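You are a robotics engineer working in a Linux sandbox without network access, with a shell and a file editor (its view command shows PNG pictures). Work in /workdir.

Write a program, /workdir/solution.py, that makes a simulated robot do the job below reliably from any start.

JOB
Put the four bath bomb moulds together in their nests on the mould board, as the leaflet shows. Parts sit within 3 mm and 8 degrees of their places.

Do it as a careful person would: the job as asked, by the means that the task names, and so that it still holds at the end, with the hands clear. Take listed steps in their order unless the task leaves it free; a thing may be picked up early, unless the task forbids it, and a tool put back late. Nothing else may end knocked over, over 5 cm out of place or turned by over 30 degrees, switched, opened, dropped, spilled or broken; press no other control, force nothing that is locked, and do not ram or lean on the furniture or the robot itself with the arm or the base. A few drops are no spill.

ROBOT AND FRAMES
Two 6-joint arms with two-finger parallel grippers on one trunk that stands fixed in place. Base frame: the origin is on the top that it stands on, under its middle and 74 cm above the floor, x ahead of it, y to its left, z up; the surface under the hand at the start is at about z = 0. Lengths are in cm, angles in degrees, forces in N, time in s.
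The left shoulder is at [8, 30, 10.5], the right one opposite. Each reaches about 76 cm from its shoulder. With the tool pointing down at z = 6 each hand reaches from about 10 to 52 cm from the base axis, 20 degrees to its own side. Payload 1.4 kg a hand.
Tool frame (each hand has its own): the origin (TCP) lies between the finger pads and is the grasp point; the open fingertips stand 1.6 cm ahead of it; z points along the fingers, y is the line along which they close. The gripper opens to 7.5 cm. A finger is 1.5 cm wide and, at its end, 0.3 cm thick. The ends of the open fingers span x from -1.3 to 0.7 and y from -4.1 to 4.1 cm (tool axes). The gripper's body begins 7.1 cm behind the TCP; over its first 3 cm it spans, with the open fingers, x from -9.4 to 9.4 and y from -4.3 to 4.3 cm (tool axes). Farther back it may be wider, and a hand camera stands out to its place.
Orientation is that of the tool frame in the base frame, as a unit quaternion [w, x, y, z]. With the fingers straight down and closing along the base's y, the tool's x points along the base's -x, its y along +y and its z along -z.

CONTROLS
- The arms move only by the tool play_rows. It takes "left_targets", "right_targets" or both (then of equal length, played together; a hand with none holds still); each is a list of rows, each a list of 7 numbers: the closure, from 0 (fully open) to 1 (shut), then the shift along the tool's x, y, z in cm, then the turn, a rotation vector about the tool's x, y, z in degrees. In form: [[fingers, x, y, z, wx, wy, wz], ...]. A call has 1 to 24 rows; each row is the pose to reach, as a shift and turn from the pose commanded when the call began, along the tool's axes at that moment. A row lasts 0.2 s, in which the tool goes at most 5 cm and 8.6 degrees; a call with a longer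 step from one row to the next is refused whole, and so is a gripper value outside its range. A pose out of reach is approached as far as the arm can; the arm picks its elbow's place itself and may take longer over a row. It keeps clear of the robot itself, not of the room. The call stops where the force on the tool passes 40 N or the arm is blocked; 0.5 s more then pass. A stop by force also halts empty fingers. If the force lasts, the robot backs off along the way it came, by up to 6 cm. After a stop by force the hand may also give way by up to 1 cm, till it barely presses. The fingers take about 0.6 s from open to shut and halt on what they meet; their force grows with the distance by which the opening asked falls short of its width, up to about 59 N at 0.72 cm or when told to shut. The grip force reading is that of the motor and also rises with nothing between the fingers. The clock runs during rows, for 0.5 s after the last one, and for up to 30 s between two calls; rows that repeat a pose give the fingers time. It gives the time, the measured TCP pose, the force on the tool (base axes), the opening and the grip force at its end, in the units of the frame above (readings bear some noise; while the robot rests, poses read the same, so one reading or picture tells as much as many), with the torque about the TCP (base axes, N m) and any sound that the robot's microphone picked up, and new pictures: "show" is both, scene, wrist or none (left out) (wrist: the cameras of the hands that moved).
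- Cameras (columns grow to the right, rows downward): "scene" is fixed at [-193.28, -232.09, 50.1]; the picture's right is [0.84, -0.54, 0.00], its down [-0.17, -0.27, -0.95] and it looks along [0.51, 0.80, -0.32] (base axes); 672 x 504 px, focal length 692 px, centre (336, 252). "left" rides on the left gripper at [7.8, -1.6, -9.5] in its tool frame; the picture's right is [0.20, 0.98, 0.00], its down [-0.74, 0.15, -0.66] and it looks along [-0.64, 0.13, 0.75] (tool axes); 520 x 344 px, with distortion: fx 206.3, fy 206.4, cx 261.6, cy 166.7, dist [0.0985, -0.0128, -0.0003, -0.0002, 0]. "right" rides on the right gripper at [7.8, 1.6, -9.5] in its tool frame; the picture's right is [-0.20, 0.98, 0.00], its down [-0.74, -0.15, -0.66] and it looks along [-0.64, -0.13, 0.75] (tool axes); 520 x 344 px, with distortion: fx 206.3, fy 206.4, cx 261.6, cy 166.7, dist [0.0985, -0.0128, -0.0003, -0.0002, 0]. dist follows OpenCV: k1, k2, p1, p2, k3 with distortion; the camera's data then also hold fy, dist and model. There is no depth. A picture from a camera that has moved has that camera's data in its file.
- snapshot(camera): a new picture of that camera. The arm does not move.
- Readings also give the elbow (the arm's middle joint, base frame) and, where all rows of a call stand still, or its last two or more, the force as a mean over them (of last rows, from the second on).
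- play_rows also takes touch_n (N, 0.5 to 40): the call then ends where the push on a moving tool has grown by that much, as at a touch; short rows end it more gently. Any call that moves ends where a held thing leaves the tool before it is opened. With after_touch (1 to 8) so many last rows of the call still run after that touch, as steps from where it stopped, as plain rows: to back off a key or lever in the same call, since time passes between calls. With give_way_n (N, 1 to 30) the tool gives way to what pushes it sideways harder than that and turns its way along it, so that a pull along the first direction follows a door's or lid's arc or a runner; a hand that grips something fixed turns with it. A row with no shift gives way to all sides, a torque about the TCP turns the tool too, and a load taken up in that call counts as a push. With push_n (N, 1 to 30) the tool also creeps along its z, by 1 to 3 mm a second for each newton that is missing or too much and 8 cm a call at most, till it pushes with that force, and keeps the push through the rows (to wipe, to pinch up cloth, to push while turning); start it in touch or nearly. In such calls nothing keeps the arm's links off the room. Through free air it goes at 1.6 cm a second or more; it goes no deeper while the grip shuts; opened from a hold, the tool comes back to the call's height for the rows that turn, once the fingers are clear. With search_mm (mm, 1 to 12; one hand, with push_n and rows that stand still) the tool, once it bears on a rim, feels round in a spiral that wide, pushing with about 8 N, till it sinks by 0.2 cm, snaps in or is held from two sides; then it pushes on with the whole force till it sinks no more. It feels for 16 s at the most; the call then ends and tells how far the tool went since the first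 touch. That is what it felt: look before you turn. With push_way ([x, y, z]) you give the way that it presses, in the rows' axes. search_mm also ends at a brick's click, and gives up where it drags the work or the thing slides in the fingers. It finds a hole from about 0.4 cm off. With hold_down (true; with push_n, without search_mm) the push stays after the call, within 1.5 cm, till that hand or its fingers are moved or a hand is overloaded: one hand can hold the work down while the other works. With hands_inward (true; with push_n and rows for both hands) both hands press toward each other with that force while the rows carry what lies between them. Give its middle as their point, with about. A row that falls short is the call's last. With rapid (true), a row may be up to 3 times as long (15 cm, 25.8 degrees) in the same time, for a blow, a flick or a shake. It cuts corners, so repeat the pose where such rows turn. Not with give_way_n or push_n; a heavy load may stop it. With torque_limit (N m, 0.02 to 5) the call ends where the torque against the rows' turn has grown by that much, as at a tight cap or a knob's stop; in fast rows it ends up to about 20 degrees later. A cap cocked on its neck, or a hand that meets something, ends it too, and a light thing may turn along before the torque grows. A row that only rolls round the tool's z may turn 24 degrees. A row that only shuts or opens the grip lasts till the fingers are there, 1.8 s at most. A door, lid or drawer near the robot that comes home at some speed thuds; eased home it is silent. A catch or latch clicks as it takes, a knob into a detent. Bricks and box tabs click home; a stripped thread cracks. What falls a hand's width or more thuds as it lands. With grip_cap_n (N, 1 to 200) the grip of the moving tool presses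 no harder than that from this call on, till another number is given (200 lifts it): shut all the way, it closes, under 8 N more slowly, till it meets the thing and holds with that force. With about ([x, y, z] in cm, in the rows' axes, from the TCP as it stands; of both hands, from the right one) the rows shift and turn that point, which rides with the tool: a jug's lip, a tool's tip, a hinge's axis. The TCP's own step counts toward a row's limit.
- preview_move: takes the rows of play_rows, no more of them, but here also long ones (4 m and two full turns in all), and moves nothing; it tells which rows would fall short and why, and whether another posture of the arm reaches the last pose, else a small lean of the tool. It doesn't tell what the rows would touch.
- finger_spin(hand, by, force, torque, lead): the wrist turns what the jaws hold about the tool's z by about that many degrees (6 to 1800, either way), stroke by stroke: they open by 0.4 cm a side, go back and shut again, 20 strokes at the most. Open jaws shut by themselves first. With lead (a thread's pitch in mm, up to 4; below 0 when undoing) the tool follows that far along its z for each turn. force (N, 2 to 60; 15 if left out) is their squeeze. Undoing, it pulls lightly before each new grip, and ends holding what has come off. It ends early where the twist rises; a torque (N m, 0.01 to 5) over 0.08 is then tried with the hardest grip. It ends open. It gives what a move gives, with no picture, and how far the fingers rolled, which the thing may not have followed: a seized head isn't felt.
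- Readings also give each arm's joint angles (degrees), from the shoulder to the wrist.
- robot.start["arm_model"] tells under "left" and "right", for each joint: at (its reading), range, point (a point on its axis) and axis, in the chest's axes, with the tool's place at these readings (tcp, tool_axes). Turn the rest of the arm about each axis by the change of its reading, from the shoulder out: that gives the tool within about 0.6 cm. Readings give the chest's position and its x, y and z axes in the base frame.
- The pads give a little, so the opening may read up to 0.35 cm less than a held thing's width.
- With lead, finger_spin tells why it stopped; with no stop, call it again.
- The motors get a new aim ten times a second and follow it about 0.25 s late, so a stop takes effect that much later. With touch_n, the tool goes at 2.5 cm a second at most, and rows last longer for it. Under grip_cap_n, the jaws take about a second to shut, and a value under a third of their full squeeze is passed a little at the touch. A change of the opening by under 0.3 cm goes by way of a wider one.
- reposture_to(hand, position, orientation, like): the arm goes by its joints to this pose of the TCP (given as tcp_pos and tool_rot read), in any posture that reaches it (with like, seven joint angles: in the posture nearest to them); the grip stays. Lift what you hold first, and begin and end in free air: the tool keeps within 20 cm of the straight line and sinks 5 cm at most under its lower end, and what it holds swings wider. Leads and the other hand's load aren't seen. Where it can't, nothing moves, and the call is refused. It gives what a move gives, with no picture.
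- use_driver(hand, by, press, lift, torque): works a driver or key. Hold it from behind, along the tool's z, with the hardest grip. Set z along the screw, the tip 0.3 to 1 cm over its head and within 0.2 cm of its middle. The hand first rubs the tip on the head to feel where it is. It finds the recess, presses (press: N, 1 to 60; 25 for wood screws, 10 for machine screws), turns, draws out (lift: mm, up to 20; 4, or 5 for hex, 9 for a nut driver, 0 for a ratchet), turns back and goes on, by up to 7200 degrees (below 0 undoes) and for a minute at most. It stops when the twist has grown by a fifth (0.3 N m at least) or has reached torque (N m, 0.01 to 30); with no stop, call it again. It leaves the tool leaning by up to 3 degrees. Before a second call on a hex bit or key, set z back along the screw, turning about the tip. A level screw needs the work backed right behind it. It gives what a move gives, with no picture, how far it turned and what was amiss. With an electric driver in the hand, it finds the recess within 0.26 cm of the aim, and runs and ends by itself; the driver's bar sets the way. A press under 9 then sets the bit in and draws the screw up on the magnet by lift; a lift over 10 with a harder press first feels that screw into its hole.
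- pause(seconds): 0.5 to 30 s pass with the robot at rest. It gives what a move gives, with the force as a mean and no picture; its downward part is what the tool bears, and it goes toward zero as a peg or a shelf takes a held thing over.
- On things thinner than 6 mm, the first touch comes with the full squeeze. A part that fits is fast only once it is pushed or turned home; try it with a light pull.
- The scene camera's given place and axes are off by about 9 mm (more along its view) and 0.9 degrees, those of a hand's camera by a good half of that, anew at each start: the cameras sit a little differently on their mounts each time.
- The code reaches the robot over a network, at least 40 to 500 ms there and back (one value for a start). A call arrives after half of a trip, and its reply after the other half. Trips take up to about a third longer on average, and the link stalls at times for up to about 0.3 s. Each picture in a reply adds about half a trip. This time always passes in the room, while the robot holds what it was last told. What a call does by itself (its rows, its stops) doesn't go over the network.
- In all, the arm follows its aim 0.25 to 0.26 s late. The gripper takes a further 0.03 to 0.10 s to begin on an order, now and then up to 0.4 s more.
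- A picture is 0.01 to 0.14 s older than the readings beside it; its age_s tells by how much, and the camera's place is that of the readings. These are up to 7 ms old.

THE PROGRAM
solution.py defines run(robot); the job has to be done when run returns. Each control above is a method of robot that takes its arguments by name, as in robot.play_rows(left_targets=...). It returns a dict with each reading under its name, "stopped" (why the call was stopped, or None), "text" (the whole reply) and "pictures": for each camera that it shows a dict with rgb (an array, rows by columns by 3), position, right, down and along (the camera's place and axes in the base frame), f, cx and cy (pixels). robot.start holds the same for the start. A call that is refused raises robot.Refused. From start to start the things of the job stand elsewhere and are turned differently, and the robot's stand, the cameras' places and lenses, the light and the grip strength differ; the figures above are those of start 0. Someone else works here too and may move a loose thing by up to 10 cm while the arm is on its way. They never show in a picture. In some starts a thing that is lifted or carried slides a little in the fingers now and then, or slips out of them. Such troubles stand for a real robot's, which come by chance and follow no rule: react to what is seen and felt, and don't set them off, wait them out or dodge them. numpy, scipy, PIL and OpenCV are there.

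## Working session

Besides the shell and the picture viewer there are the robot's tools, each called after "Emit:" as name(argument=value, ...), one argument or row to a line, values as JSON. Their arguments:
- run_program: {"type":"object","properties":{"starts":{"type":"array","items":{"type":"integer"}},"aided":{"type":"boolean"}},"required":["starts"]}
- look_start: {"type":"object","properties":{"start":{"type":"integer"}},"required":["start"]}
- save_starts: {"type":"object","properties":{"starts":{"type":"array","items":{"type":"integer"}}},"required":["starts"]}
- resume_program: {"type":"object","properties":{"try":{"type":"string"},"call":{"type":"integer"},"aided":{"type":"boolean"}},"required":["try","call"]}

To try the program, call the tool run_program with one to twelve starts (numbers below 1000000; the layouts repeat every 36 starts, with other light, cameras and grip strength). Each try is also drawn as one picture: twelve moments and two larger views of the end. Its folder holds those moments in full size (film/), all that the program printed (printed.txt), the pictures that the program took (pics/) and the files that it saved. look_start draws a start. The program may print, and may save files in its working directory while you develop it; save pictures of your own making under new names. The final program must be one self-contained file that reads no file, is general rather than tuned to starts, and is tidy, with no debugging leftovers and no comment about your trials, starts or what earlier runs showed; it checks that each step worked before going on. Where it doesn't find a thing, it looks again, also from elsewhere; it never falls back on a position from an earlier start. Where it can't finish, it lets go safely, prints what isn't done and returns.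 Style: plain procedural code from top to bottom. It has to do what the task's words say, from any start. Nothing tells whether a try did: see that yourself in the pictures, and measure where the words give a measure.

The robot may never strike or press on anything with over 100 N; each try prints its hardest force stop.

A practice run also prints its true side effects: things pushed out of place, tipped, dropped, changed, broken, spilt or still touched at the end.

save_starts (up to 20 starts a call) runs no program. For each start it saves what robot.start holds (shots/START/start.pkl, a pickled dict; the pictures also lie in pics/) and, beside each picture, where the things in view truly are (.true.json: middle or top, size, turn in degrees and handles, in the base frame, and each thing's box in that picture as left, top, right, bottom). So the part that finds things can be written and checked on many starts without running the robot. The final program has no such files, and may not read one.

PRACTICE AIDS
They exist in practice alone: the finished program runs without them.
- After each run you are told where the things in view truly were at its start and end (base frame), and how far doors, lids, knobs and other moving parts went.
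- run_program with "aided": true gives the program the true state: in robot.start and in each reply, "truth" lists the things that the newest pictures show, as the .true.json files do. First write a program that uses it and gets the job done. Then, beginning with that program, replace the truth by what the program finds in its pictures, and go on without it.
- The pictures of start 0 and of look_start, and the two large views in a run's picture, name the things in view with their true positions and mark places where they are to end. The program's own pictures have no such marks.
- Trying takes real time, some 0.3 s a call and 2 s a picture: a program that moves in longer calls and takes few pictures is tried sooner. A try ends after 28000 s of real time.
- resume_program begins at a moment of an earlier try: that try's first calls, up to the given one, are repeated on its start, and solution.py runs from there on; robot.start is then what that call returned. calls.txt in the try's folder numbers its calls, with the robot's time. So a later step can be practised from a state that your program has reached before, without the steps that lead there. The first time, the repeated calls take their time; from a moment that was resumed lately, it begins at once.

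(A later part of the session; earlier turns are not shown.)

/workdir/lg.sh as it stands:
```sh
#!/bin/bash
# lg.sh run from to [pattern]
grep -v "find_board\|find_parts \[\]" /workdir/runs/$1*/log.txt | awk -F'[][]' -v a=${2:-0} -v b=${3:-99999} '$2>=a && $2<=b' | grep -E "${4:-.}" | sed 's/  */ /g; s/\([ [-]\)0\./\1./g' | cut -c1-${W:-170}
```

```bash
cd /workdir; export OMP_NUM_THREADS=1 OPENBLAS_NUM_THREADS=1; sed -i 's/    print(F,.Fmax.,fmax,.|.,. ..join(out))/    print(F,"Fmax",fmax,"| worst",max(out,key=lambda o:float(o.split()[1].split("\/")[0])),[o for o in out if o.split("\/")[1] not in ("0.0","-0.0","0.1","-0.1") or abs(int(o.split("\/")[2].split()[0]))>3 or " T" in o])/' chk.py; python3 chk.py runs/029_* | grep -E "Fmax|MOVED|moved|LOW|NONE" | cut -c1-150; W=190 ./lg.sh 029_start119 55 125 | grep -v "find_parts\|stray" | head -42
```

```text
runs/029_start108 Fmax (7.1, 194) | worst roup 0.17/0.0/0 []
runs/029_start112 Fmax (5.1, 363) | worst hexp 0.22/0.0/1 []
runs/029_start113 Fmax (6.1, 423) | worst heab 0.15/0.0/0 []
   LOW [401] load heart plunger w 2.34 s0 heap 132/74 | s1 heap 132/67
runs/029_start114 Fmax (11.8, 267) | worst stap 0.16/0.0/0 []
   moved sleeve pan [32.4, 24.5, 0.6] [33.2, 24.1, 0.6]
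   [126] MOVED star mould plunger [38.1, 17.6, 3.1] -110.0 -> [38.8, 17.6, 3.1] -110.0 0
   [269] MOVED star mould plunger [38.7, 17.7, 3.1] -110.0 -> [39.5, 17.3, 3.1] -109.0 0
   [269] MOVED round mould cup [27.1, 18.2, 2.6] 7.0 -> [27.9, 17.8, 2.6] 7.0 0
   [269] MOVED sleeve pan [32.3, 24.5, .6] -90.0 -> [33.2, 24.1, .6] -90.0 0
   LOW [276] find_parts [('heas', array([15.47, 16.96, .08]), 'err [-.43 .06 .08 .51]')] s0 heas 111/70 | s7 heas 111/67
runs/029_start115 Fmax (4.6, 335) | worst heab 0.15/0.0/1 []
   LOW [367] load heart plunger w 2.33 s7 heap 88/29 | s8 heap 55/49 | s1 heap 60/48
runs/029_start118 Fmax (5.7, 284) | worst heap 0.15/0.0/0 []
runs/029_start119 Fmax (7.1, 135) | worst heas 0.13/0.0/0 ['stab 0.05/0.0/0 T1']
   LOW [114] find_parts [('stab', array([ 15.91, -23.8 , .28]), 'err [-.15 .16 .28 1.95]')] s0 stab 55/72 | s0 stab 55/63
   LOW [272] load star base w 4.53 s2 stab 76/31 | s6 stab 80/28 | s1 stab 67/67
runs/029_start120 Fmax (6.1, 395) | worst rouc 0.14/0.0/0 []
runs/029_start121 Fmax (5.3, 51) | worst hexc 0.15/0.0/0 []
runs/029_start123 Fmax (5.3, 291) | worst heap 0.15/0.0/2 []
runs/029_start124 Fmax (6.6, 230) | worst rouc 0.13/0.0/-0 []
runs/029_start126 Fmax (6.9, 315) | worst heas 0.17/0.0/0 []
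   [365] obs NONE err [ .49 .98 1.83 65.75] s5 heap 147/22 | s1 heap 149/8 | s1 heap 148/11
   LOW [401] load heart plunger w 2.36 s0 heap 66/74 | s1 heap 67/59
[56] PLAN star base right cost 3.85 slack 0 polar [ 31.92 10.46 2.34 -28.39 -19.99 .02] theta 20 direct True
[60] obs err [-.32 -.17 .01 .53] s1 stab 79/91
[67] load star base w 4.56 s1 stab 69/91 | s3 stab 70/95
[69] PRACTICE DROP star base [ 18.07 -22.61 7.98]
[72] TROUBLE Trouble('practice drop') 7 ['assemble', 'advance', 'insert', 'hover', 'travel', 'follow', 'play']
[74] SEARCH
[88] STANCE True 4 4 0 81/350 t1 81/348 t0 80/350 t1 ('table', array([ 16.01, -23.87, .85]), array([-.03, -.01, 1. ]), 2) truth {'centre': [16.1, -24.1, .7], 'yaw': -166.0, 'tilt': 0}
[89] GUARD [16 17] 18
[90] GUARD [21 22] 23
[91] GUARD [16 17] 18
[92] GUARD [15 16 17] 18
[93] GUARD [21 22 23] 24
[94] GUARD [15 16 17] 18
[95] GUARD [21 22 23] 24
[96] GUARD [21 22] 23
[97] GUARD [21 22 23] 24
[98] GUARD [21 22 23] 24
[99] GUARD [21 22 23] 24
[100] GUARD [14 15 16] 17
[101] GUARD [13 14 15] 16
[102] GUARD [13 14 15] 16
[103] GUARD [12 13 14 15] 16
[104] GUARD [22 23] 24
[105] GUARD [21 22 23] 24
[106] GUARD [15] 16
[107] GUARD [22 23] 24
[108] GUARD [21 22 23] 24
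[113] PLAN star base left cost 4.17 slack 0 polar [-78.75 53.62 2.41 -33.22 40.74 1.47] theta 42 direct True
[117] obs err [-.18 .18 .28 2.38] s1 stab 48/70
[124] load star base w 4.53 s3 stab 60/73 | s3 stab 62/70
```

```bash
cd /workdir && ls && wc -l src/*.py core.py solution.py && cat mk.sh && cat src/z_dev.py
```

```text
cal1.py
cal2.py
cal3.py
cal4.py
calf.py
cam.py
chk.py
core.py
dg.py
e1.py
e2.py
e3.py
e4.py
e5.py
err1.py
geo.py
hue.py
kin.py
lay.py
leaf.py
lg.sh
mk.sh
mont.py
ov.py
pics
rp.py
runs
shape.py
shots
solution.py
src
start0
t1.py
tab.py
tmp
v.py
   395 src/a_base.py
   706 src/b_see.py
   497 src/c_move.py
   648 src/d_job.py
   220 src/z_dev.py
  2246 core.py
  2466 solution.py
  7178 total
#!/bin/bash
cd /workdir
cat src/a_base.py src/b_see.py src/c_move.py src/d_job.py > core.py
cat core.py src/z_dev.py > solution.py
python3 -c "import solution"


# ================================================================ development hooks
import pickle, time, sys, traceback
np.set_printoptions(precision=2, suppress=True, linewidth=200)
DEV = Record(log=None, calls=[], truth={}, S=None, t0=time.time(), n=0, fits=[], fresh=set(), shots={}, open=None, last=None)


def say(*a):
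    print('[%d]' % len(DEV.calls), *a, file=DEV.log, flush=True)


class Proxy:
    def __init__(self, robot):
        self.r, self.start, self.Refused = robot, robot.start, robot.Refused
        self.note(robot.start)

    def note(self, reply):
        if reply.get('pictures'):
            DEV.fresh = set()
        for t in reply.get('truth') or []:
            o = DEV.truth.get(t['name'])
            if o and DEV.S and 'hose' not in t['name'] and (length(np.subtract(o['centre'], t['centre'])) > .5 or abs(o.get('tilt', 0) - t.get('tilt', 0)) > 8) and t['name'].replace(' mould', '') not in [a.held for a in DEV.S.arms.values()] + [DEV.last]:
                say('MOVED', t['name'], o['centre'], o.get('yaw'), '->', t['centre'], t.get('yaw'), t.get('tilt'))
            DEV.truth[t['name']] = t
            DEV.fresh.add(t['name'])

    def __getattr__(self, name):
        def call(**k):
            if LIMIT and len(DEV.calls) >= LIMIT:
                raise ValueError('limit')
            if DEV.open is not None:
                DEV.shots[DEV.open]['after'], DEV.open = snap(DEV.S), None
            try:
                reply = getattr(self.r, name)(**k)
            except self.Refused as e:
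                DEV.calls.append((name, k, str(e)))
                say('REFUSED', name, e)
                raise
            keep = dict(reply)
            keep['pictures'] = {c: dict(p, rgb=cv2.imencode('.png', p['rgb'])[1]) for c, p in (reply.get('pictures') or {}).items()}
            keep['aim'] = {h: a.aim for h, a in DEV.S.arms.items()}
            DEV.calls.append((name, k, keep))
            self.note(reply)
            if name == 'preview_move':
                return reply
            if reply.get('stopped'):
                say('STOPPED', reply['stopped'])
            for line in reply['text'].split('\n'):
                if 'sound' in line or 'heard' in line or 'short' in line:
                    say('TEXT', line[:200])
            return reply
        return call


def true_pose(name):
    key = 'mould board' if name == 'board' else name.replace(' ', ' mould ')
    t = DEV.truth.get(key)
    if not t or key not in DEV.fresh:
        return None
    T = flat(*t['centre'][:2], t['foot_top_z'][0], rad(t['yaw']))
    return T @ flat(0, -.08 if 'sleeve' in name else -.15, 0) if 'star' in name else T


def compare(S, name):
    W = true_pose(name)
    if W is None or name not in S.things:
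        return ''
    E = where(S, name)
    if S.things[name].on != 'table' and true_pose('board') is not None:
        W, E = inv(true_pose('board')) @ W, inv(where(S, 'board')) @ E
    return 'err %s' % np.r_[E[:3, 3] - W[:3, 3], np.degrees(wrap(yaw_of(E) - yaw_of(W), period_of(name))) * ('round' not in name)]


def hook(name, after=None, before=None):
    f = globals()[name]

    def g(*a, **k):
        if before:
            before(*a, **k)
        r = f(*a, **k)
        if after:
            after(r, *a, **k)
        return r
    globals()[name] = g


def fits():
    r = DEV.fits[-3:]
    DEV.fits = []
    return ' | '.join(r)


def short(n):
    return n if n == 'board' else n[:3] + n.split()[1][0]


def rel(S, name):
    T = inv(where(S, 'board') @ seat_of(name)[0]) @ where(S, name)
    return 'rel %s' % np.r_[T[:3, 3], np.degrees([tilt_of(T), wrap(yaw_of(T), period_of(name))])]


def snap(S):
    return dict(things={n: dict(vars(t)) for n, t in S.things.items()}, state=S.state.copy(), cov=S.cov.copy(), done=list(S.done), leaflet=S.leaflet, pans=list(S.pans), astray=set(S.astray), lost=set(S.lost), failed=list(S.failed),
                arms={h: {k: v for k, v in vars(a).items() if k != 'lens'} for h, a in S.arms.items()})


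def looked(view, S, arm):
    DEV.open = len(DEV.calls)
    DEV.shots[DEV.open] = dict(hand=arm.hand, before=snap(S), after=snap(S), truth={k: DEV.truth[k] for k in DEV.fresh}, by=sys._getframe(2).f_code.co_name)


def best_fits():
    r, DEV.stances = sorted(DEV.stances, key=lambda f: -f[3]), []
    return ' '.join('%d/%d t%d' % (100 * f[1] / max(f[2], 1), f[2], np.degrees(tilt_of(f[0]))) for f in r[:3])


DEV.stances = []
hook('fit_stance', lambda r, *a: DEV.stances.append(r))
hook('look', looked)
hook('new_world', lambda r, *a: setattr(DEV, 'S', r))
hook('fit_edges', lambda r, *a: DEV.fits.append('s%d ' % r.surprise + ' '.join('%s %d/%d' % (short(n), v[0], 100 * v[1]) for n, v in r.fits.items() if v[0] >= 25)))
hook('find_board', lambda r, S, v: say('find_board', v.arm.hand, r, compare(S, 'board'), fits()))
hook('find_leaflet', lambda r, S: say('leaflet', r, r and (S.leaflet[:2, 3], round(np.degrees(yaw_of(S.leaflet)), 1))))
hook('find_parts', lambda r, S, v, w, *a: say('find_parts', [(short(n), where(S, n)[:3, 3], compare(S, n)) for n in r] if len(w) == 1 else [short(n) for n in r], fits() if len(w) == 1 else fits()[:0]))
hook('observe', lambda r, S, v, names, *a: say('  obs', '' if r else 'NONE', compare(S, names[-1]), rel(S, names[-1]) if len(names) > 1 else '', ' | '.join(dict.fromkeys(fits().split(' | ')))))
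hook('see_load', lambda r, S, arm, v: say('  load', arm.held, 'w %.2f' % arm.opening, fits()))
hook('approach', lambda r, S, name: say('PLAN', name, r.arm.hand, 'cost %.2f' % r.cost, 'slack', S.slack, 'polar', to_polar(r.arm, where(S, name) @ r.G)[:6] * [57.3, 1, 1, 57.3, 57.3, 57.3], 'theta %.0f' % np.degrees(np.arccos(-r.G[2, 2])), 'direct', r.direct))
hook('plan_release', lambda r, S, arm, name, G, w, rests, onward, thorough: thorough and say('RELEASE', r.cost, r.cost < 99 and (r.T[:3, 3], round(np.degrees(tilt_of(r.T))), to_polar(arm, r.T @ G)[:6] * [57.3, 1, 1, 57.3, 57.3, 57.3])))
hook('find_stray', lambda r, S, v, name, spot: r and say('  stray', r.at, 'reach %.0f area %.0f whole %.2f' % (r.reach, r.area, r.whole)))
hook('find_stance', lambda r, S, name, views, blobs, guesses: say('STANCE', r, len(views), len(blobs), len(guesses), best_fits(), r and (S.things[name].on, (where(S, name) @ middle_of(name))[:3, 3], where(S, name)[:3, 2], round(np.degrees(tilt_of(where(S, name))))), fits()[:0], 'truth', {k: v for k, v in DEV.truth.get(name.replace(' ', ' mould '), {}).items() if k in ('centre', 'tilt', 'yaw')}))
hook('find_in_seat', lambda r, S, v, name: r and say('IN SEAT', name, fits()))
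hook('is_seated', lambda r, S, name: say('SEATED' if r else 'NOT SEATED', name, rel(S, name)))
hook('recover', before=lambda S, t: say('TROUBLE', repr(t), traceback.format_exc().count('File'), [l.split(' in ')[-1] for l in traceback.format_exc().split('\n') if 'File' in l and not l.endswith(' g')]))
hook('carry', lambda r, S, arm, T, tol, tries, free=True: say('    carry', 'h %.2f' % off_seat(S, arm.held)[2, 3], 'miss', where(S, arm.held)[:3, 3] - T[:3, 3], 'F', DEV.calls[-1][2].get(arm.hand + '_contact_force'), '' if free else 'push'))
hook('kept_from', lambda r, S, arm, q: r.any() and say('GUARD', np.flatnonzero(r), len(r)))
hook('let_go', before=lambda S, arm, *a: setattr(DEV, 'last', arm.held))
hook('search', before=lambda *a: say('SEARCH'))
DROPS, SEED, LATE, LIMIT = 2, 0, False, 800
_play = play


def play(S, arm, poses, **options):
    stack = [f.name for f in traceback.extract_stack() if f.name != 'g']
    late = stack[-4:-1] == ['insert', 'carry', 'creep'] and len(poses) > 2
    if arm.held in DEV.drops and (late if LATE else len(poses) > 6 and stack[-2] == 'follow' and DEV.rng.random() < .7):
        DEV.drops.remove(arm.held)
        j = DEV.rng.integers(2 if late else 3, len(poses) + 1)
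        if late:
            poses = pose(t=np.r_[DEV.rng.normal(0, .25, 2), 0]) @ poses
        rows = rows_for(arm, poses[:j])
        for row in rows[arm.hand + '_targets'][-2:]:
            row[0] = float(np.clip(1 - (arm.opening + 1.5) / 7.5, 0, 1))
        DEV.last = arm.held
        take_readings(arm, S.robot.play_rows(**rows))
        arm.aim = inverse(arm, poses[j - 1])
        say('PRACTICE DROP', arm.held, where(S, arm.held)[:3, 3])
        arm.closure = float(np.clip(1 - (arm.opening + 1.5) / 7.5, 0, 1))
        stand(S, arm)
        set_opening(S, arm, 0)
        stand(S, arm)
        raise Trouble('practice drop')
    return _play(S, arm, poses, **options)


_run = run
RESUME = None


def resume(robot, folder, call, astray):
    D = pickle.load(open('/workdir/runs/%s/calls.pkl' % folder, 'rb'))
    S = new_world(Record(start=D['start']))
    S.robot, DEV.start = Proxy(robot), D['start']
    shots = D['shots']
    d = shots[call]['after']
    S.things = {n: Record(**t) for n, t in d['things'].items()}
    S.state, S.cov, S.done, S.leaflet = d['state'], d['cov'], d['done'], d['leaflet']
    S.astray, S.lost, S.failed = set(d.get('astray', ())) | set(astray), set(d.get('lost', ())), d.get('failed', [])
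    chain, DEV.parent = [(D, call)], (folder, call)
    while chain[0][0].get('parent') or folder == '023_start57' and len(chain) == 1:
        f, c = chain[0][0].get('parent') or ('021_start57', 319)
        chain.insert(0, (pickle.load(open('/workdir/runs/%s/calls.pkl' % f, 'rb')), c))
    for E, upto in chain:
        for k, shot in sorted(E['shots'].items()):
            if k <= upto and shot['by'] in ('sweep', 'study_board', 'search', 'see_part'):
                arm, p = S.arms[shot['hand']], E['calls'][k - 1][2]['pictures'][shot['hand']]
                vars(arm).update(shot['before']['arms'][arm.hand], mount=d['arms'][arm.hand]['mount'])
                S.views.append(make_view(arm, dict(p, rgb=cv2.imdecode(p['rgb'], 1))))
    for h, arm in S.arms.items():
        vars(arm).update({'droop': 0, **d['arms'][h]})
    S.pans = d.get('pans') or [find_pan(S, S.views[:16], S.leaflet @ flat(*at, 0)) for at in PAN_PLACES]
    if abs(robot.start['time'] - D['calls'][call - 1][2]['time']) > .3:
        for arm in S.arms.values():
            if arm.held:
                take_readings(arm, robot.start)
                arm.aim, arm.in_step = arm.q, False
        recover(S, Trouble('resumed'))
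    assemble(S)
    wind_up(S)
    print('left', [name for name in ORDER if name not in S.done])


def run(robot):
    DEV.rng = np.random.default_rng(1 if RESUME else SEED + int(robot.start['pictures']['left']['rgb'].sum()))
    DEV.log, DEV.drops = open('log.txt', 'w'), list(DEV.rng.permutation(ORDER)[:DROPS])
    DEV.calls, DEV.t0, DEV.shots, DEV.open, DEV.truth = [], time.time(), {}, None, {}
    try:
        if RESUME:
            resume(robot, *RESUME)
        else:
            _run(Proxy(robot))
    except Exception:
        say(traceback.format_exc())
        print(traceback.format_exc()[-400:])
    S = DEV.S
    print('\n'.join(l[:150] for l in open('log.txt').read().split('\n') if 'MOVED' in l or 'STOPPED' in l)[:300])
    print('done', len(S.done), 'calls', len(DEV.calls), 'real', round(time.time() - DEV.t0), 'cpu', round(time.process_time()))
    for h, arm in S.arms.items():
        say(h, np.degrees(S.state[arm.slot][:9]), S.state[arm.slot][9:12], np.degrees(S.state[arm.slot][12:15]))
    pickle.dump(dict(start=getattr(DEV, 'start', robot.start), calls=DEV.calls, shots=DEV.shots, parent=getattr(DEV, 'parent', None)), open('calls.pkl', 'wb'))
```

```bash
cd /workdir && cat src/d_job.py
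```

```text
# ---------------------------------------------------------------- planning grasps

def grip_lines(name):
    """The lines along which a part can be gripped: angle, middle between the pads, width and cost."""
    family, kind = name.split()
    outline = SHAPES[name].prisms[2 if kind == "plunger" else 0][0]
    if kind == "plunger" or family == "round":
        return [(rad(angle), outline.mean(0), np.ptp(outline[:, 0]), 0) for angle in range(0, 180, 15)]
    lines = []
    for angle, cost in {"heart": [(41, 0), (-41, 0), (0, 0.4), (90, 1), (17, 2.5), (-17, 2.5), (67, 3.5), (-67, 3.5)],
                        "hexagon": [(30 * k, 1.6 * (k % 2 == 0)) for k in range(6)],
                        "star": [(72 * k, 0) for k in range(5)]}[family]:
        axes = turn(2, rad(angle))[:2, :2]
        across, along = (outline @ axes).T
        ends = [along[across > across.max() - 0.04], along[across < across.min() + 0.04]]
        centre = axes @ [(across.max() + across.min()) / 2, (max(map(min, ends)) + min(map(max, ends))) / 2]
        lines.append((rad(angle), centre, np.ptp(across), cost))
    return lines


def grasp_table(rows, depth):
    """Tool poses in a part's frame, each with the part's width there, an opening and a cost."""
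    poses, widths, spares, costs = map(np.array, zip(*rows))
    return Record(poses=poses, widths=widths, openings=np.minimum(widths + spares, FULL_OPENING), costs=costs,
                  depth=depth)


def top_grasps(name):
    """Grasps from above. For tight places some have a narrow opening, or the hand banked to one side."""
    kind, rows = kind_of(name), []
    depth, spare, bank = {"base": (0.8, 2.2, 8), "plunger": (1.15, 3.6, 12)}.get(kind, (2.2, 2.2, 12))
    styles = [(spare, 0, 0), (1.1, 0, 0.7), (1.5, rad(bank), 2), (1.5, -rad(bank), 2)]
    for (angle, centre, width, cost), side, lean, (spare, bank, extra) in product(
            grip_lines(name), rad([90, -90]), rad(LEANS), styles):
        G = flat(0, 0, 0, angle + side) @ pose(turn(0, bank)) @ hand_pose((0, 0, 0), 0, lean)
        pad, tips = apply(G, [(-0.15, 0, 1.6 - depth / 2)])[0], apply(G, FINGER_POINTS[:2] * (1, 0, 1))
        G[:3, 3] = (*(centre - pad[:2]), HEIGHT[kind] - depth - tips[:, 2].min())
        rows.append((G, width, spare, cost + extra + ((lean - rad(14)) / rad(28)) ** 2))
    return grasp_table(rows, depth)


def end_grasps(name):
    """Grasps by its two ends, or by the faces of a plunger's head, for a part that lies in a tight place."""
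    outline, rows = outline_of(family_of(name)), []
    width = SHAPES[name].prisms[0][3] if kind_of(name) == "plunger" else HEIGHT[kind_of(name)]
    for angle, side, (tips, extra) in product(rad(np.arange(0, 360, 15)), rad([90, -90]), ((1.1, 0), (1.5, 1))):
        G = flat(0, 0, width / 2, angle) @ pose(turn(1, -np.pi / 2) @ turn(2, side), (tips + 1.6, 0, 0))
        beneath = (outline @ turn(2, angle)[:2, :2])[:, 0].max()
        rows.append((G, width, 1.4, 3 + extra + 3 * max(2.3 - beneath, 0)))
    return rows


def side_grasps(name):
    """Grasps at the waist, or at a plunger's knob, for a part that has fallen over."""
    plunger, rows = kind_of(name) == "plunger", []
    height = 4.6 if plunger else HEIGHT[kind_of(name)] / 2
    for (angle, centre, width, cost), side, lean, (spare, extra) in product(
            grip_lines(name), rad([90, -90]), rad(SIDE_LEANS), ((2.2, 0), (1.2, 0.7))):
        if lean > rad(-80) or not plunger:
            G = hand_pose((*centre, height), angle + side, lean) @ pose(t=(0.1, 0, -0.5 - 0.2 * plunger))
            rows.append((G, width, spare, cost / 2 + extra))
    return grasp_table(rows + end_grasps(name), 3.7)


GRASPS = {name: top_grasps(name) for name in ORDER}
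SIDE_GRASPS = {name: side_grasps(name) for name in ORDER}


def backed_off(T, rise):
    """Tool poses drawn back, between straight up and along the fingers, until they are higher by rise."""
    way = np.array([0, 0, 0.6]) - T[..., :3, 2]
    return pose(t=way * rise / way[..., 2:]) @ T


def beside(S, name):
    """The things that the fingers come close to when they grip a part."""
    return ["board"] + kin_of(name) if S.things[name].on == "board" else [name]


def rim_costs(S, name, T, opening):
    """How far fingertips that open at these tool poses would catch the rim of a pan and drag it to the part."""
    tips = apply(T, on_fingers(FINGER_POINTS[:2], opening))
    beyond = np.max([-np.sign(off_rim(pan, [centre_of(S, name)])) * off_rim(pan, tips) for pan in S.pans], 0)
    return 4 * (np.clip(beyond + 0.65, 0, 1.5) * np.clip((PAN_RIM + 0.3 - tips[..., 2]) / 0.3, 0, 1)).max(-1)


def screened(S, arm, name, T):
    """At which of these tool poses other parts stand between the camera and a part."""
    middle = centre_of(S, name)
    sight = middle + np.linspace(0.15, 0.9, 12)[:, None] * ((T @ arm.mount)[:, None, :3, 3] - middle)
    return post_gaps(sight, posts_but(S, beside(S, name))).min(1) < 0


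def pick_costs(S, arm, name, grasps):
    """For each grasp: how awkward it is to get there with open fingers. Those that failed count as worse."""
    T, skip = where(S, name) @ grasps.poses, beside(S, name)
    over = backed_off(T, grasps.depth + 2.5)
    costs = (grasps.costs + rim_costs(S, name, T, grasps.openings) + pose_costs(S, arm, T, grasps.openings, skip)
             + 0.5 * pose_costs(S, arm, over, grasps.openings, skip))
    if name in S.astray:
        costs += (T[:, 2, 1] / 0.25) ** 2 + 5 * screened(S, arm, name, over)
    for failed_name, hand, G in S.failed:
        if (failed_name, hand) == (name, arm.hand):
            costs += 2 * (abs(grasps.poses - G).max((1, 2)) < 0.2)
    return np.where(T[:, 2, 2] < -0.55, costs, np.inf)


def turns_of(name):
    return flat(0, 0, 0, np.arange(SYMMETRY[family_of(name)]) * period_of(name))


def seat_costs(S, arm, name, grasps):
    """For each grasp and each of the part's like turns: how awkward it is to seat it."""
    seat, entry = seat_of(name)
    T = where(S, "board") @ seat @ turns_of(name) @ grasps[:, None]
    opening = GRASPS[name].widths.max() + 1.2
    skip = ["board"] + kin_of(name)
    over = raised(T, max(entry + 1.5, GRASPS[name].depth + 0.8))
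    return (pose_costs(S, arm, T, opening, skip) + pose_costs(S, arm, over, opening, skip)) * 0.7


def plain_cells(S, view, xs, ys):
    """Which cells of the table a picture shows to be bare, and which it shows at all."""
    grey = cv2.GaussianBlur(view.image.mean(2), (0, 0), 1.0)
    slope = np.hypot(*np.gradient(np.log(grey + 20)))
    busy = ((slope > 0.022) | (length(view.chroma) > 0.05)).astype(np.uint8)
    busy, shown = from_above(S, view, cv2.dilate(busy, np.ones((5, 5))), xs, ys, 0.0)
    return shown & (busy == 0), shown


def free_spots(S, name):
    """Bare places on the table, well away from everything else, to set a part down."""
    xs, ys = np.arange(10, 46, 0.5), np.arange(-40, 40, 0.5) + S.leaflet[1, 3]
    disc = cv2.getStructuringElement(cv2.MORPH_ELLIPSE, (15, 15))
    bare = np.any([cv2.erode(plain_cells(S, view, xs, ys)[0].astype(np.uint8), disc, borderValue=0)
                   for view in S.views], 0)
    spots = vector(*np.meshgrid(xs, ys), 0.0)[::3, ::3][bare[::3, ::3]]
    posts = posts_but(S, [name]) + [(0, 0, 8, 9)] + [(*arm.base[:2], 10, 9) for arm in S.arms.values()]
    gaps = [post_gaps(spots, posts + S.shunned),
            hull_gaps(spots, apply(S.leaflet, box_corners((0, -21, -9), (20, 21, 9)))),
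            hull_gaps(spots, apply(where(S, "board"), box_corners((-9, -9, -9), (9, 9, 9)))) + 1]
    chosen = []
    for spot in spots[np.argsort(-np.min(gaps, 0))][:np.sum(np.min(gaps, 0) > 5)]:
        if all(length(spot - other) > 4 for other in chosen):
            chosen.append(spot)
    return np.reshape(chosen, (-1, 3))


def rest_costs(S, name, rests):
    """For poses of a part on the table: how awkward it is to bring it from there to its seat."""
    grasps, best = GRASPS[name], np.full(rests.shape[:-2], np.inf)
    for arm in S.arms.values():
        costs = grasps.costs + seat_costs(S, arm, name, grasps.poses).min(1)
        for k in np.argsort(costs)[:24]:
            if costs[k] < np.inf:
                T = rests @ grasps.poses[k]
                best = np.minimum(best, costs[k] + 1.5 * pose_costs(S, arm, T, grasps.openings[k], [name]))
    return best


def rests_for(S, name):
    """Upright poses on bare places, and how awkward it is to go on from each."""
    spots = free_spots(S, name)
    rests = flat(spots[:, :1], spots[:, 1:2], 0, rad(np.arange(0, 360, 30))).reshape(-1, 4, 4)
    return rests, np.minimum(rest_costs(S, name, rests), 20)


def by_ends(G):
    return abs(G[2, 1]) > 0.7


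def tipped(name, G, tilt):
    """The pose of a part that is held at G, tipped about a line across the fingers, just above the table."""
    line = np.arctan2(*G[1::-1, int(not by_ends(G))])
    T = pose(turn(2, line) @ turn(0, tilt) @ turn(2, -line)) @ inv(middle_of(name))
    return raised(T, 0.1 - apply(T, SHAPES[name].points)[:, 2].min())


def righting_costs(S, name, rests):
    """For poses of a part that lies alike in all of them: how awkward it is to grip it so as to stand it up."""
    grasps, best = SIDE_GRASPS[name], np.full(len(rests), 20.0)
    T = rests[0] @ grasps.poses
    fitting = (abs(T[:, 2, 1]) < 0.1) & (T[:, 2, 2] < -0.7) & (grasps.poses[:, 2, 2] < -0.3)
    for arm, k in product(S.arms.values(), np.flatnonzero(fitting)[::2]):
        best = np.minimum(best, pose_costs(S, arm, rests @ grasps.poses[k], grasps.openings[k], [name]))
    return best


def plan_release(S, arm, name, G, width, rests, onward, thorough):
    """The best way to set down a part held at G: upright, tipped so little that it rights itself, or lying."""
    best = Record(cost=np.inf)
    tilts = [(tilt, cost) for tilt, cost in RELEASE_TILTS if tilt > 45 or not by_ends(G)]
    for (tilt, cost), sign, flip in product(tilts, (1, -1), flips_of(name)):
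        T = rests @ tipped(name, inv(flip) @ G, sign * rad(tilt)) @ inv(flip)
        if len(T) and cost + onward.min() < best.cost and (T[0] @ G)[2, 2] < -0.5 and (tilt or sign > 0):
            costs = cost + 1.5 * pose_costs(S, arm, T @ G, min(width + 2.2, FULL_OPENING), [name])
            costs += onward if tilt < 45 else righting_costs(S, name, T) if thorough else onward.min()
            k = costs.argmin()
            if costs[k] < best.cost:
                best = Record(cost=costs[k], T=T[k], upright=tilt < 45, rest=rests[k] if tilt < 45 else T[k])
    return best


def plan_moves(S, name):
    """Arms and grasps that bring a part to its seat or else to a better place, the best first."""
    fallen = tilt_of(where(S, name)) > rad(40)
    grasps, plans = (SIDE_GRASPS if fallen else GRASPS)[name], []
    picks = {hand: pick_costs(S, arm, name, grasps) for hand, arm in S.arms.items()}

    def plan(cost, hand, k, direct):
        return Record(cost=cost, arm=S.arms[hand], G=grasps.poses[k], width=grasps.widths[k],
                      opening=grasps.openings[k], depth=grasps.depth, direct=direct)

    for hand in () if fallen else HANDS:
        costs = picks[hand] + seat_costs(S, S.arms[hand], name, grasps.poses).min(1)
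        plans += [plan(costs[k], hand, k, True) for k in np.argsort(costs)[:20]]
    plans.sort(key=lambda plan: plan.cost)
    while plans and plans[0].cost <= 3:
        yield plans.pop(0)
    rests, onward = rests_for(S, name)
    for hand, arm in S.arms.items():
        for k in np.argsort(picks[hand])[:30 if fallen else 20]:
            if picks[hand][k] < np.inf:
                release = plan_release(S, arm, name, grasps.poses[k], grasps.widths[k], rests, onward, False)
                plans.append(plan(picks[hand][k] + release.cost + 2, hand, k, False))
    yield from sorted((plan for plan in plans if plan.cost < np.inf), key=lambda plan: plan.cost)


# ---------------------------------------------------------------- picking

def on_board(S):
    return ["board"] + [name for name, thing in S.things.items() if thing.on == "board"]


def move_thing(S, name, on, spread):
    """Note that a part, where it is now, has passed to a hand, the board or the table."""
    under = tool_now(S, S.arms[on]) if on in HANDS else where(S, "board") if on == "board" else np.eye(4)
    set_thing(S, name, on, inv(under) @ where(S, name), spread)


def approach(S, name):
    """Take a hand over a part by the best plan that there is a way for, with less room to spare if need be."""
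    for S.slack in (0, 0.3, 0.6)[min(failures_of(S, name) // 3, 2):]:
        for plan in plan_moves(S, name):
            T = where(S, name) @ plan.G
            with suppress(NoWay):
                travel(S, plan.arm, backed_off(T, plan.depth + 2.5), plan.opening, [T])
                return plan
    S.lost.add(name)
    raise Impasse("no grasp brings the %s to its nest" % name)


def see_part(S, arm, name):
    """Look whether a part that is not held is still there, or near by, and what stands around it."""
    view = look(S, arm)
    S.views.append(view)
    if S.things[name].on == "board":
        seen = (name in observe(S, view, on_board(S)) or name in S.astray
                and locate(S, view, name, [("board", own_pose(S, name), (0.8, 0.8, 5, 8))], WIDE_REACHES, 0.55))
    else:
        guess = ("table", where(S, name), (0.8, 0.8, 5, 8) if name in S.astray else (0.8, 0.25, 0.1, 8))
        seen = (name in find_parts(S, view, [name]) or locate(S, view, name, [guess], WIDE_REACHES, 0.65)
                or name in observe(S, view, [name], (8, 5, 3, 3, 2, 2)))
        find_parts(S, view, [other for other in ORDER if other != name], 0.85)
        S.pans = [find_pan(S, [view], pan) if abs(off_rim(pan, [centre_of(S, name)])) < 7 else pan for pan in S.pans]
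    if not seen:
        raise Lost(name)


def pick(S, name):
    """Go over a part, check by sight that all is as planned, grip it and lift it. Gives the arm."""
    for _ in range(4):
        plan, planned = approach(S, name), where(S, name)
        arm, rim = plan.arm, rim_costs(S, name, planned @ plan.G, plan.opening)
        S.failed.append((name, arm.hand, plan.G))
        see_part(S, arm, name)
        change, T = twist(inv(planned) @ where(S, name)), where(S, name) @ plan.G
        room = clearance(S, arm, inverse(arm, T), arm.opening, beside(S, name))[0]
        if (length(change[:3]) < 1.5 and length(change[3:]) < rad(12) and room > -0.25
                and rim_costs(S, name, T, plan.opening) < rim + 1.2):
            break
        S.failed.pop()
    else:
        raise Trouble("the %s does not keep its place" % name)
    creep(S, arm, backed_off(where(S, name) @ plan.G, plan.depth + 0.6), 0.2, 2)
    if name not in observe(S, look(S, arm), [name]):
        raise Lost(name)
    for tolerance in (0.1, 0.1, 0.12, 0.15, 0.18):
        creep(S, arm, where(S, name) @ plan.G, tolerance, 1)
    set_opening(S, arm, 0)
    stand(S, arm)
    if not -0.7 - 0.3 * (name in S.astray) < arm.opening - plan.width < 0.4:
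        set_opening(S, arm, plan.opening)
        raise Lost(name)
    move_thing(S, name, arm.hand, (0.25, 0.15, 2, 5 + 7 * (name in S.astray)))
    arm.held, arm.droop, arm.attempts, arm.taken_from = name, 0, 0 if plan.direct else 3, tool_now(S, arm)
    lift_clear(S, arm)
    see_load(S, arm, look(S, arm))
    S.failed.pop()
    return arm


def lift_clear(S, arm):
    """Raise the held part straight up until it is clear of all around it, as far as the joints allow."""
    ends = raised(tool_now(S, arm), np.arange(0, 9, 0.5))
    points = apply(ends, load_points(S, arm))
    gaps = np.minimum(post_gaps(points, posts_but(S, ())), points[..., 2] - RIM_TOP).min(1)
    beyond = joint_room(joints_for(S, arm, ends)) < -rad(1)
    creep(S, arm, ends[np.argmax(np.minimum(gaps, 0.9) - 9 * beyond)], 0.3, 1)


def check_grip(arm):
    if arm.opening < EMPTY:
        raise Trouble("the %s has left the fingers" % arm.held)


def see_load(S, arm, view):
    """Measure how the part sits in the fingers. If it does not show, it may hang lower and has to be put down."""
    name = arm.held
    check_grip(arm)
    T, count = own_pose(S, name), max(0.65 * len(visible_edges(S, view, name, S.state).points), 25)
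    guesses = [(arm.hand, T, (0.3, 0.3, 4, 6))]
    guesses += [(arm.hand, pose(turn(1, rad(swing)), (0, 0, slide + 1)) @ raised(T, -1), (0.4, 0.4, 6, 6))
                for slide, swing in product((0, 0.7, 1.5, 2.3), (0, 14, -14, 28, -28, 42, -42))]
    if not (locate(S, view, name, guesses[:1], (12, 8, 5, 3, 3, 2, 2), 0.7, count)
            or locate(S, view, name, guesses, WIDE_REACHES, 0.55, count)):
        arm.droop, arm.attempts = 3.5, max(arm.attempts, 3)
        raise Trouble("the %s does not show in the fingers" % name)
    arm.droop = 0


# ---------------------------------------------------------------- placing

def carry(S, arm, T, tolerance, tries, free=True):
    """Creep until the held part is at T."""
    creep(S, arm, T, tolerance, tries, own_pose(S, arm.held), free)
    check_grip(arm)


def see_work(S, arm):
    """One picture of the held part and the board, which shows how they stand to each other."""
    view, name = look(S, arm), arm.held
    check_grip(arm)
    loosen(S, name, (0.015, 0.015, 0.15, 0.15))
    loosen(S, "board", (0.01, 0, 0, 0.03))
    seen = observe(S, view, on_board(S) + [name])
    if name not in seen:
        see_load(S, arm, view)
    if not set(seen) - {name}:
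        if not (find_board(S, view) and observe(S, view, on_board(S) + [name])):
            raise Lost("board")
    return view


def check_holder(S, view, name):
    """Make sure that what a part goes over or into still stands in its seat."""
    holder = holder_of(name)
    if holder:
        count, share = fit_edges(S, view, [holder], (5, 3, 3, 2, 2)).fits[holder]
        if count >= 30 and share < 0.4:
            raise Lost(holder)


def off_seat(S, name):
    """A part's pose as seen from its seat."""
    return inv(where(S, "board") @ seat_of(name)[0]) @ where(S, name)


def turned_by(name, T):
    """How far a part at T is turned from the nearest of the turns in which it looks alike."""
    return wrap(yaw_of(T), period_of(name)) * (family_of(name) != "round")


def goal_of(S, name, height, toward_holder=1.0):
    """A part's pose at a height over its seat, drawn a share of the way to where its holder stands."""
    now, holder = off_seat(S, name), holder_of(name)
    T = off_seat(S, holder) if holder else np.eye(4)
    yaw = yaw_of(now) - turned_by(name, now) + toward_holder * turned_by(name, T)
    return where(S, "board") @ seat_of(name)[0] @ flat(*(toward_holder * T[:2, 3]), height, yaw)


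def miss_of(S, name, goal):
    """How far a part's bottom outline is off to the side of a goal."""
    T = inv(goal) @ where(S, name)
    return length(T[:2, 3]) + 2 * abs(turned_by(name, T))


def hover(S, arm, name):
    """Bring the held part over its seat, wherever the board turns out to be."""
    seat, entry = seat_of(name)
    for _ in range(4):
        costs = seat_costs(S, arm, name, inv(own_pose(S, name))[None])[0]
        if costs.min() == np.inf:
            raise Trouble("this grasp does not reach the nest of the %s" % name)
        T = where(S, "board") @ seat @ turns_of(name)[costs.argmin()] @ inv(own_pose(S, name))
        over, board = raised(T, entry + np.arange(4, 1, -0.5)), where(S, "board")
        travel(S, arm, over[np.argmax(pose_costs(S, arm, over, arm.opening, kin_of(name)) < np.inf)], None, [T])
        view = see_work(S, arm)
        change = twist(inv(board) @ where(S, "board"))
        if length(change[:3]) < 1.5 and length(change[3:]) < rad(8):
            return check_holder(S, view, name)
    raise Trouble("the board does not keep its place")


def lower_past(S, arm, name, edge, toward_holder):
    """Line the held part up just over an edge and lower it past. Where it catches, try a little to one side."""
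    for shift in ((0, 0), (0, 0), (0.14, 0), (-0.14, 0), (0, 0.14), (0, -0.14)):
        aside = pose(t=tool_now(S, arm)[:3, :2] @ shift * (1, 1, 0))
        for _ in range(3):
            carry(S, arm, aside @ goal_of(S, name, edge + 0.3, toward_holder), 0.07, 3)
            see_work(S, arm)
            if miss_of(S, name, aside @ goal_of(S, name, edge, toward_holder)) < 0.11:
                break
        carry(S, arm, aside @ goal_of(S, name, edge - 0.55, toward_holder), 0, 1, False)
        if off_seat(S, name)[2, 3] > edge - 0.25:
            carry(S, arm, aside @ goal_of(S, name, max(edge - 0.9, -0.3), toward_holder), 0, 1, False)
        if off_seat(S, name)[2, 3] < edge - 0.25:
            return
    raise Trouble("the %s does not go in" % name)


def draw_back(S, arm, rise):
    """Draw the empty fingers up and back, less far if the joints don't allow it."""
    ends = np.array([backed_off(tool_now(S, arm), share * rise) for share in (1, 0.8, 0.6, 0.3)])
    creep(S, arm, ends[np.argmax(joint_room(joints_for(S, arm, ends)) > -rad(1))], 0.5, 1)


def let_go(S, arm, spare, rise):
    """Open the fingers and draw back. Where they jam in something as they open, grip again and try higher up."""
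    wide = min(arm.opening + spare, FULL_OPENING)
    for attempt in range(4):
        if attempt:
            set_opening(S, arm, 0)
            creep(S, arm, raised(tool_now(S, arm), 0.4), 0.1, 2)
        set_opening(S, arm, wide)
        stand(S, arm)
        if arm.opening > wide - 0.35:
            break
    arm.held = None
    draw_back(S, arm, rise)


def insert(S, arm, name):
    """Bring the held part over its seat, line it up by sight, lower it and let go."""
    entry, holder = seat_of(name)[1], holder_of(name)
    hover(S, arm, name)
    carry(S, arm, goal_of(S, name, entry + 1.2), 0.2, 1)
    see_work(S, arm)
    lower_past(S, arm, name, entry, 1)
    if holder:
        loosen(S, holder, (0.06, 0, 0, 1))
    if kind_of(name) == "sleeve":
        lower_past(S, arm, name, RIM_TOP - BOARD_TOP, 0.2)
    if kind_of(name) == "plunger":
        for height in np.linspace(entry - 0.5, 0.05, 4)[1:]:
            carry(S, arm, goal_of(S, name, height), 0, 1, False)
            if off_seat(S, name)[2, 3] > height + 0.6:
                break
    see_work(S, arm)
    if off_seat(S, name)[2, 3] > 0.45 or tilt_of(off_seat(S, name)) > rad(5):
        raise Trouble("the %s does not go down" % name)
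    move_thing(S, name, "board", (0.12, 0.15, 1.5, 3))
    below_rim = RIM_TOP - apply(tool_now(S, arm), on_fingers(FINGER_POINTS[:2], arm.opening))[:, 2].min()
    if below_rim > 0.15:
        creep(S, arm, raised(tool_now(S, arm), below_rim - 0.05), 0.06, 2)
    let_go(S, arm, 1.3, GRASPS[name].depth + 2.5)


def is_seated(S, name):
    """A part that is level and all the way down is held in its place by the nest or the part around it."""
    T = off_seat(S, name)
    return (length(T[:2, 3]) < 0.55 and abs(T[2, 3]) < (0.36 if kind_of(name) == "plunger" else 0.27)
            and abs(turned_by(name, T)) < rad(14 if kind_of(name) == "base" else 7) and tilt_of(T) < rad(4))


def note_seated(S, name):
    """A seated part stands level at the height of its seat."""
    T = off_seat(S, name)
    set_thing(S, name, "board", seat_of(name)[0] @ flat(*T[:2, 3], 0, yaw_of(T)), (0.08, 0.01, 0.1, 1.5))
    S.done.append(name)
    S.astray.discard(name)


def put_away(S, arm):
    """Set the held part down on a place that is seen to be bare, from which it can be picked afresh."""
    name = arm.held
    plan = plan_release(S, arm, name, inv(own_pose(S, name)), arm.opening, *rests_for(S, name), True)
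    if plan.cost == np.inf:
        S.slack = min(S.slack + 0.3, 0.6)
        raise Trouble("there is no place to put the %s down" % name)
    T, spot = plan.T @ inv(own_pose(S, name)), (plan.rest @ middle_of(name))[:2, 3]
    S.shunned.append((*spot, 0, 9))
    over = raised(T, np.arange(7, 2, -1.0))
    travel(S, arm, over[np.argmax(pose_costs(S, arm, over, arm.opening) < np.inf)], None, [T])
    view = look(S, arm)
    check_grip(arm)
    with suppress(Trouble):
        see_load(S, arm, view)
    view.free &= cv2.dilate(silhouette(arm.lens, name, in_camera(S, view, name)).astype(np.uint8),
                            np.ones((17, 17))) == 0
    bare, shown = plain_cells(S, view, *(spot[:, None] + np.arange(-2.5, 2.6, 0.5)))
    if (shown & ~bare).sum() > 25 and arm.attempts < 7:
        raise Trouble("the place for the %s is taken" % name)
    carry(S, arm, raised(plan.T, 1.2), 0.2, 2)
    carry(S, arm, plan.T, 0.1, 2, False)
    S.shunned.pop()
    set_thing(S, name, "table", plan.rest, (1, 0.1, 0.1 if plan.upright else 5, 8))
    (S.astray.discard if plan.upright else S.astray.add)(name)
    let_go(S, arm, 2.2, 5)


def put_back(S, arm):
    """Set the held part down where it was picked up."""
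    travel(S, arm, raised(arm.taken_from, 4), None, [arm.taken_from])
    creep(S, arm, arm.taken_from, 0.2, 2)
    move_thing(S, arm.held, "table", (1, 0.1, 5, 8))
    let_go(S, arm, 1.3, 5)


# ---------------------------------------------------------------- the job

def advance(S, name):
    """Bring a part from wherever it is to its seat or to a better place, or first put away what is held."""
    if "board" in S.lost:
        search_board(S)
    arm = next((arm for arm in S.arms.values() if arm.held), None)
    if arm is None:
        S.slack = 0
        if name in S.lost or name not in S.things:
            search_part(S, name)
        if S.things[name].on == "board" and is_seated(S, name):
            return note_seated(S, name)
        arm = pick(S, name)
    arm.attempts += 1
    if arm.attempts > 3 or arm.held != name:
        return put_away(S, arm)
    insert(S, arm, name)
    see_part(S, arm, name)
    if is_seated(S, name):
        note_seated(S, name)


def note_lost(S, names):
    S.lost.update(names)
    S.done = [name for name in S.done if name not in names]


def note_dropped(S, arm):
    """Until it is found, a dropped part counts as standing on the highest thing under it."""
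    name, arm.held = arm.held, None
    x, y, _ = centre_of(S, name)
    tops = [top for *at, radius, top in posts_but(S, [name]) if length(np.subtract(at, (x, y))) < radius + 1]
    set_thing(S, name, "table", flat(x, y, max(tops, default=0)), (5, 5, 0, 0))
    note_lost(S, [name])
    S.astray.add(name)


def recover(S, trouble):
    """Note what has got lost, and draw a hand that is among the things up into the open."""
    if isinstance(trouble, Lost):
        note_lost(S, trouble.args)
    for arm in S.arms.values():
        if arm.held:
            stand(S, arm)
        if arm.held and arm.opening < EMPTY:
            note_dropped(S, arm)
        if arm.held:
            lift_clear(S, arm)
        elif tool_now(S, arm)[2, 3] < 13:
            draw_back(S, arm, min(15 - tool_now(S, arm)[2, 3], 5))
    if isinstance(trouble, Impasse) and S.done and "board" not in S.lost:
        check_board(S)


def find_all(S):
    """Look round for the board, the leaflet and the parts."""
    survey(S)
    study_board(S)
    for view in S.views:
        find_parts(S, view, ORDER, 0.85)
    if not all(name in S.things for name in ORDER):
        search_parts(S)
    find_leaflet(S)
    S.pans = [find_pan(S, S.views, S.leaflet @ flat(*at, 0)) for at in PAN_PLACES]


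def check_board(S):
    """Look over the board again, and strike off the parts that do not show in their seats."""
    unseen = set(S.done) - {holder_of(name) for name in S.done if kind_of(name) == "sleeve"}

    def found(view):
        for name in unseen:
            loosen(S, name, (0.05, 0.15, 1, 1))
        seen = observe(S, view, on_board(S)) or find_board(S, view) and observe(S, view, on_board(S))
        unseen.difference_update(name for name in seen or () if name in unseen and is_seated(S, name))
        return not unseen

    spots = apply(where(S, "board"), [(*at, 4) for at in NEST.values()])
    search(S, spots, np.ones(len(spots)), found, 6)
    note_lost(S, unseen)


def wind_up(S):
    """Set down what is still held and take the hands well away."""
    ways = ((0, put_away), (0.3, put_away), (0.3, put_back), (0.6, put_back))
    for arm, (S.slack, set_down) in product(S.arms.values(), ways):
        with suppress(Trouble):
            if arm.held:
                arm.attempts += 3
                set_down(S, arm)
            park(S, arm)


def left_to_do(S):
    return [name for name in ORDER if name not in S.done]


def assemble(S):
    """Put the parts in place in the leaflet's order, going back to any that is found to have left its place."""
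    patience = dict.fromkeys(ORDER, 28)
    while left_to_do(S) and patience[left_to_do(S)[0]] > 0:
        name = left_to_do(S)[0]
        patience[name] -= 1
        try:
            advance(S, name)
            if not left_to_do(S):
                check_board(S)
        except Trouble as trouble:
            print("%s: %s" % (name, "lost sight of the %s" % trouble if isinstance(trouble, Lost) else trouble))
            patience[name] -= 6 * isinstance(trouble, Impasse)
            with suppress(Trouble):
                recover(S, trouble)


def run(robot):
    S = new_world(robot)
    try:
        find_all(S)
        try:
            assemble(S)
        finally:
            wind_up(S)
    except Trouble as trouble:
        print(trouble)
    left = left_to_do(S)
    print("Not in place: %s." % ", ".join(left) if left else "All four moulds are put together.")
```

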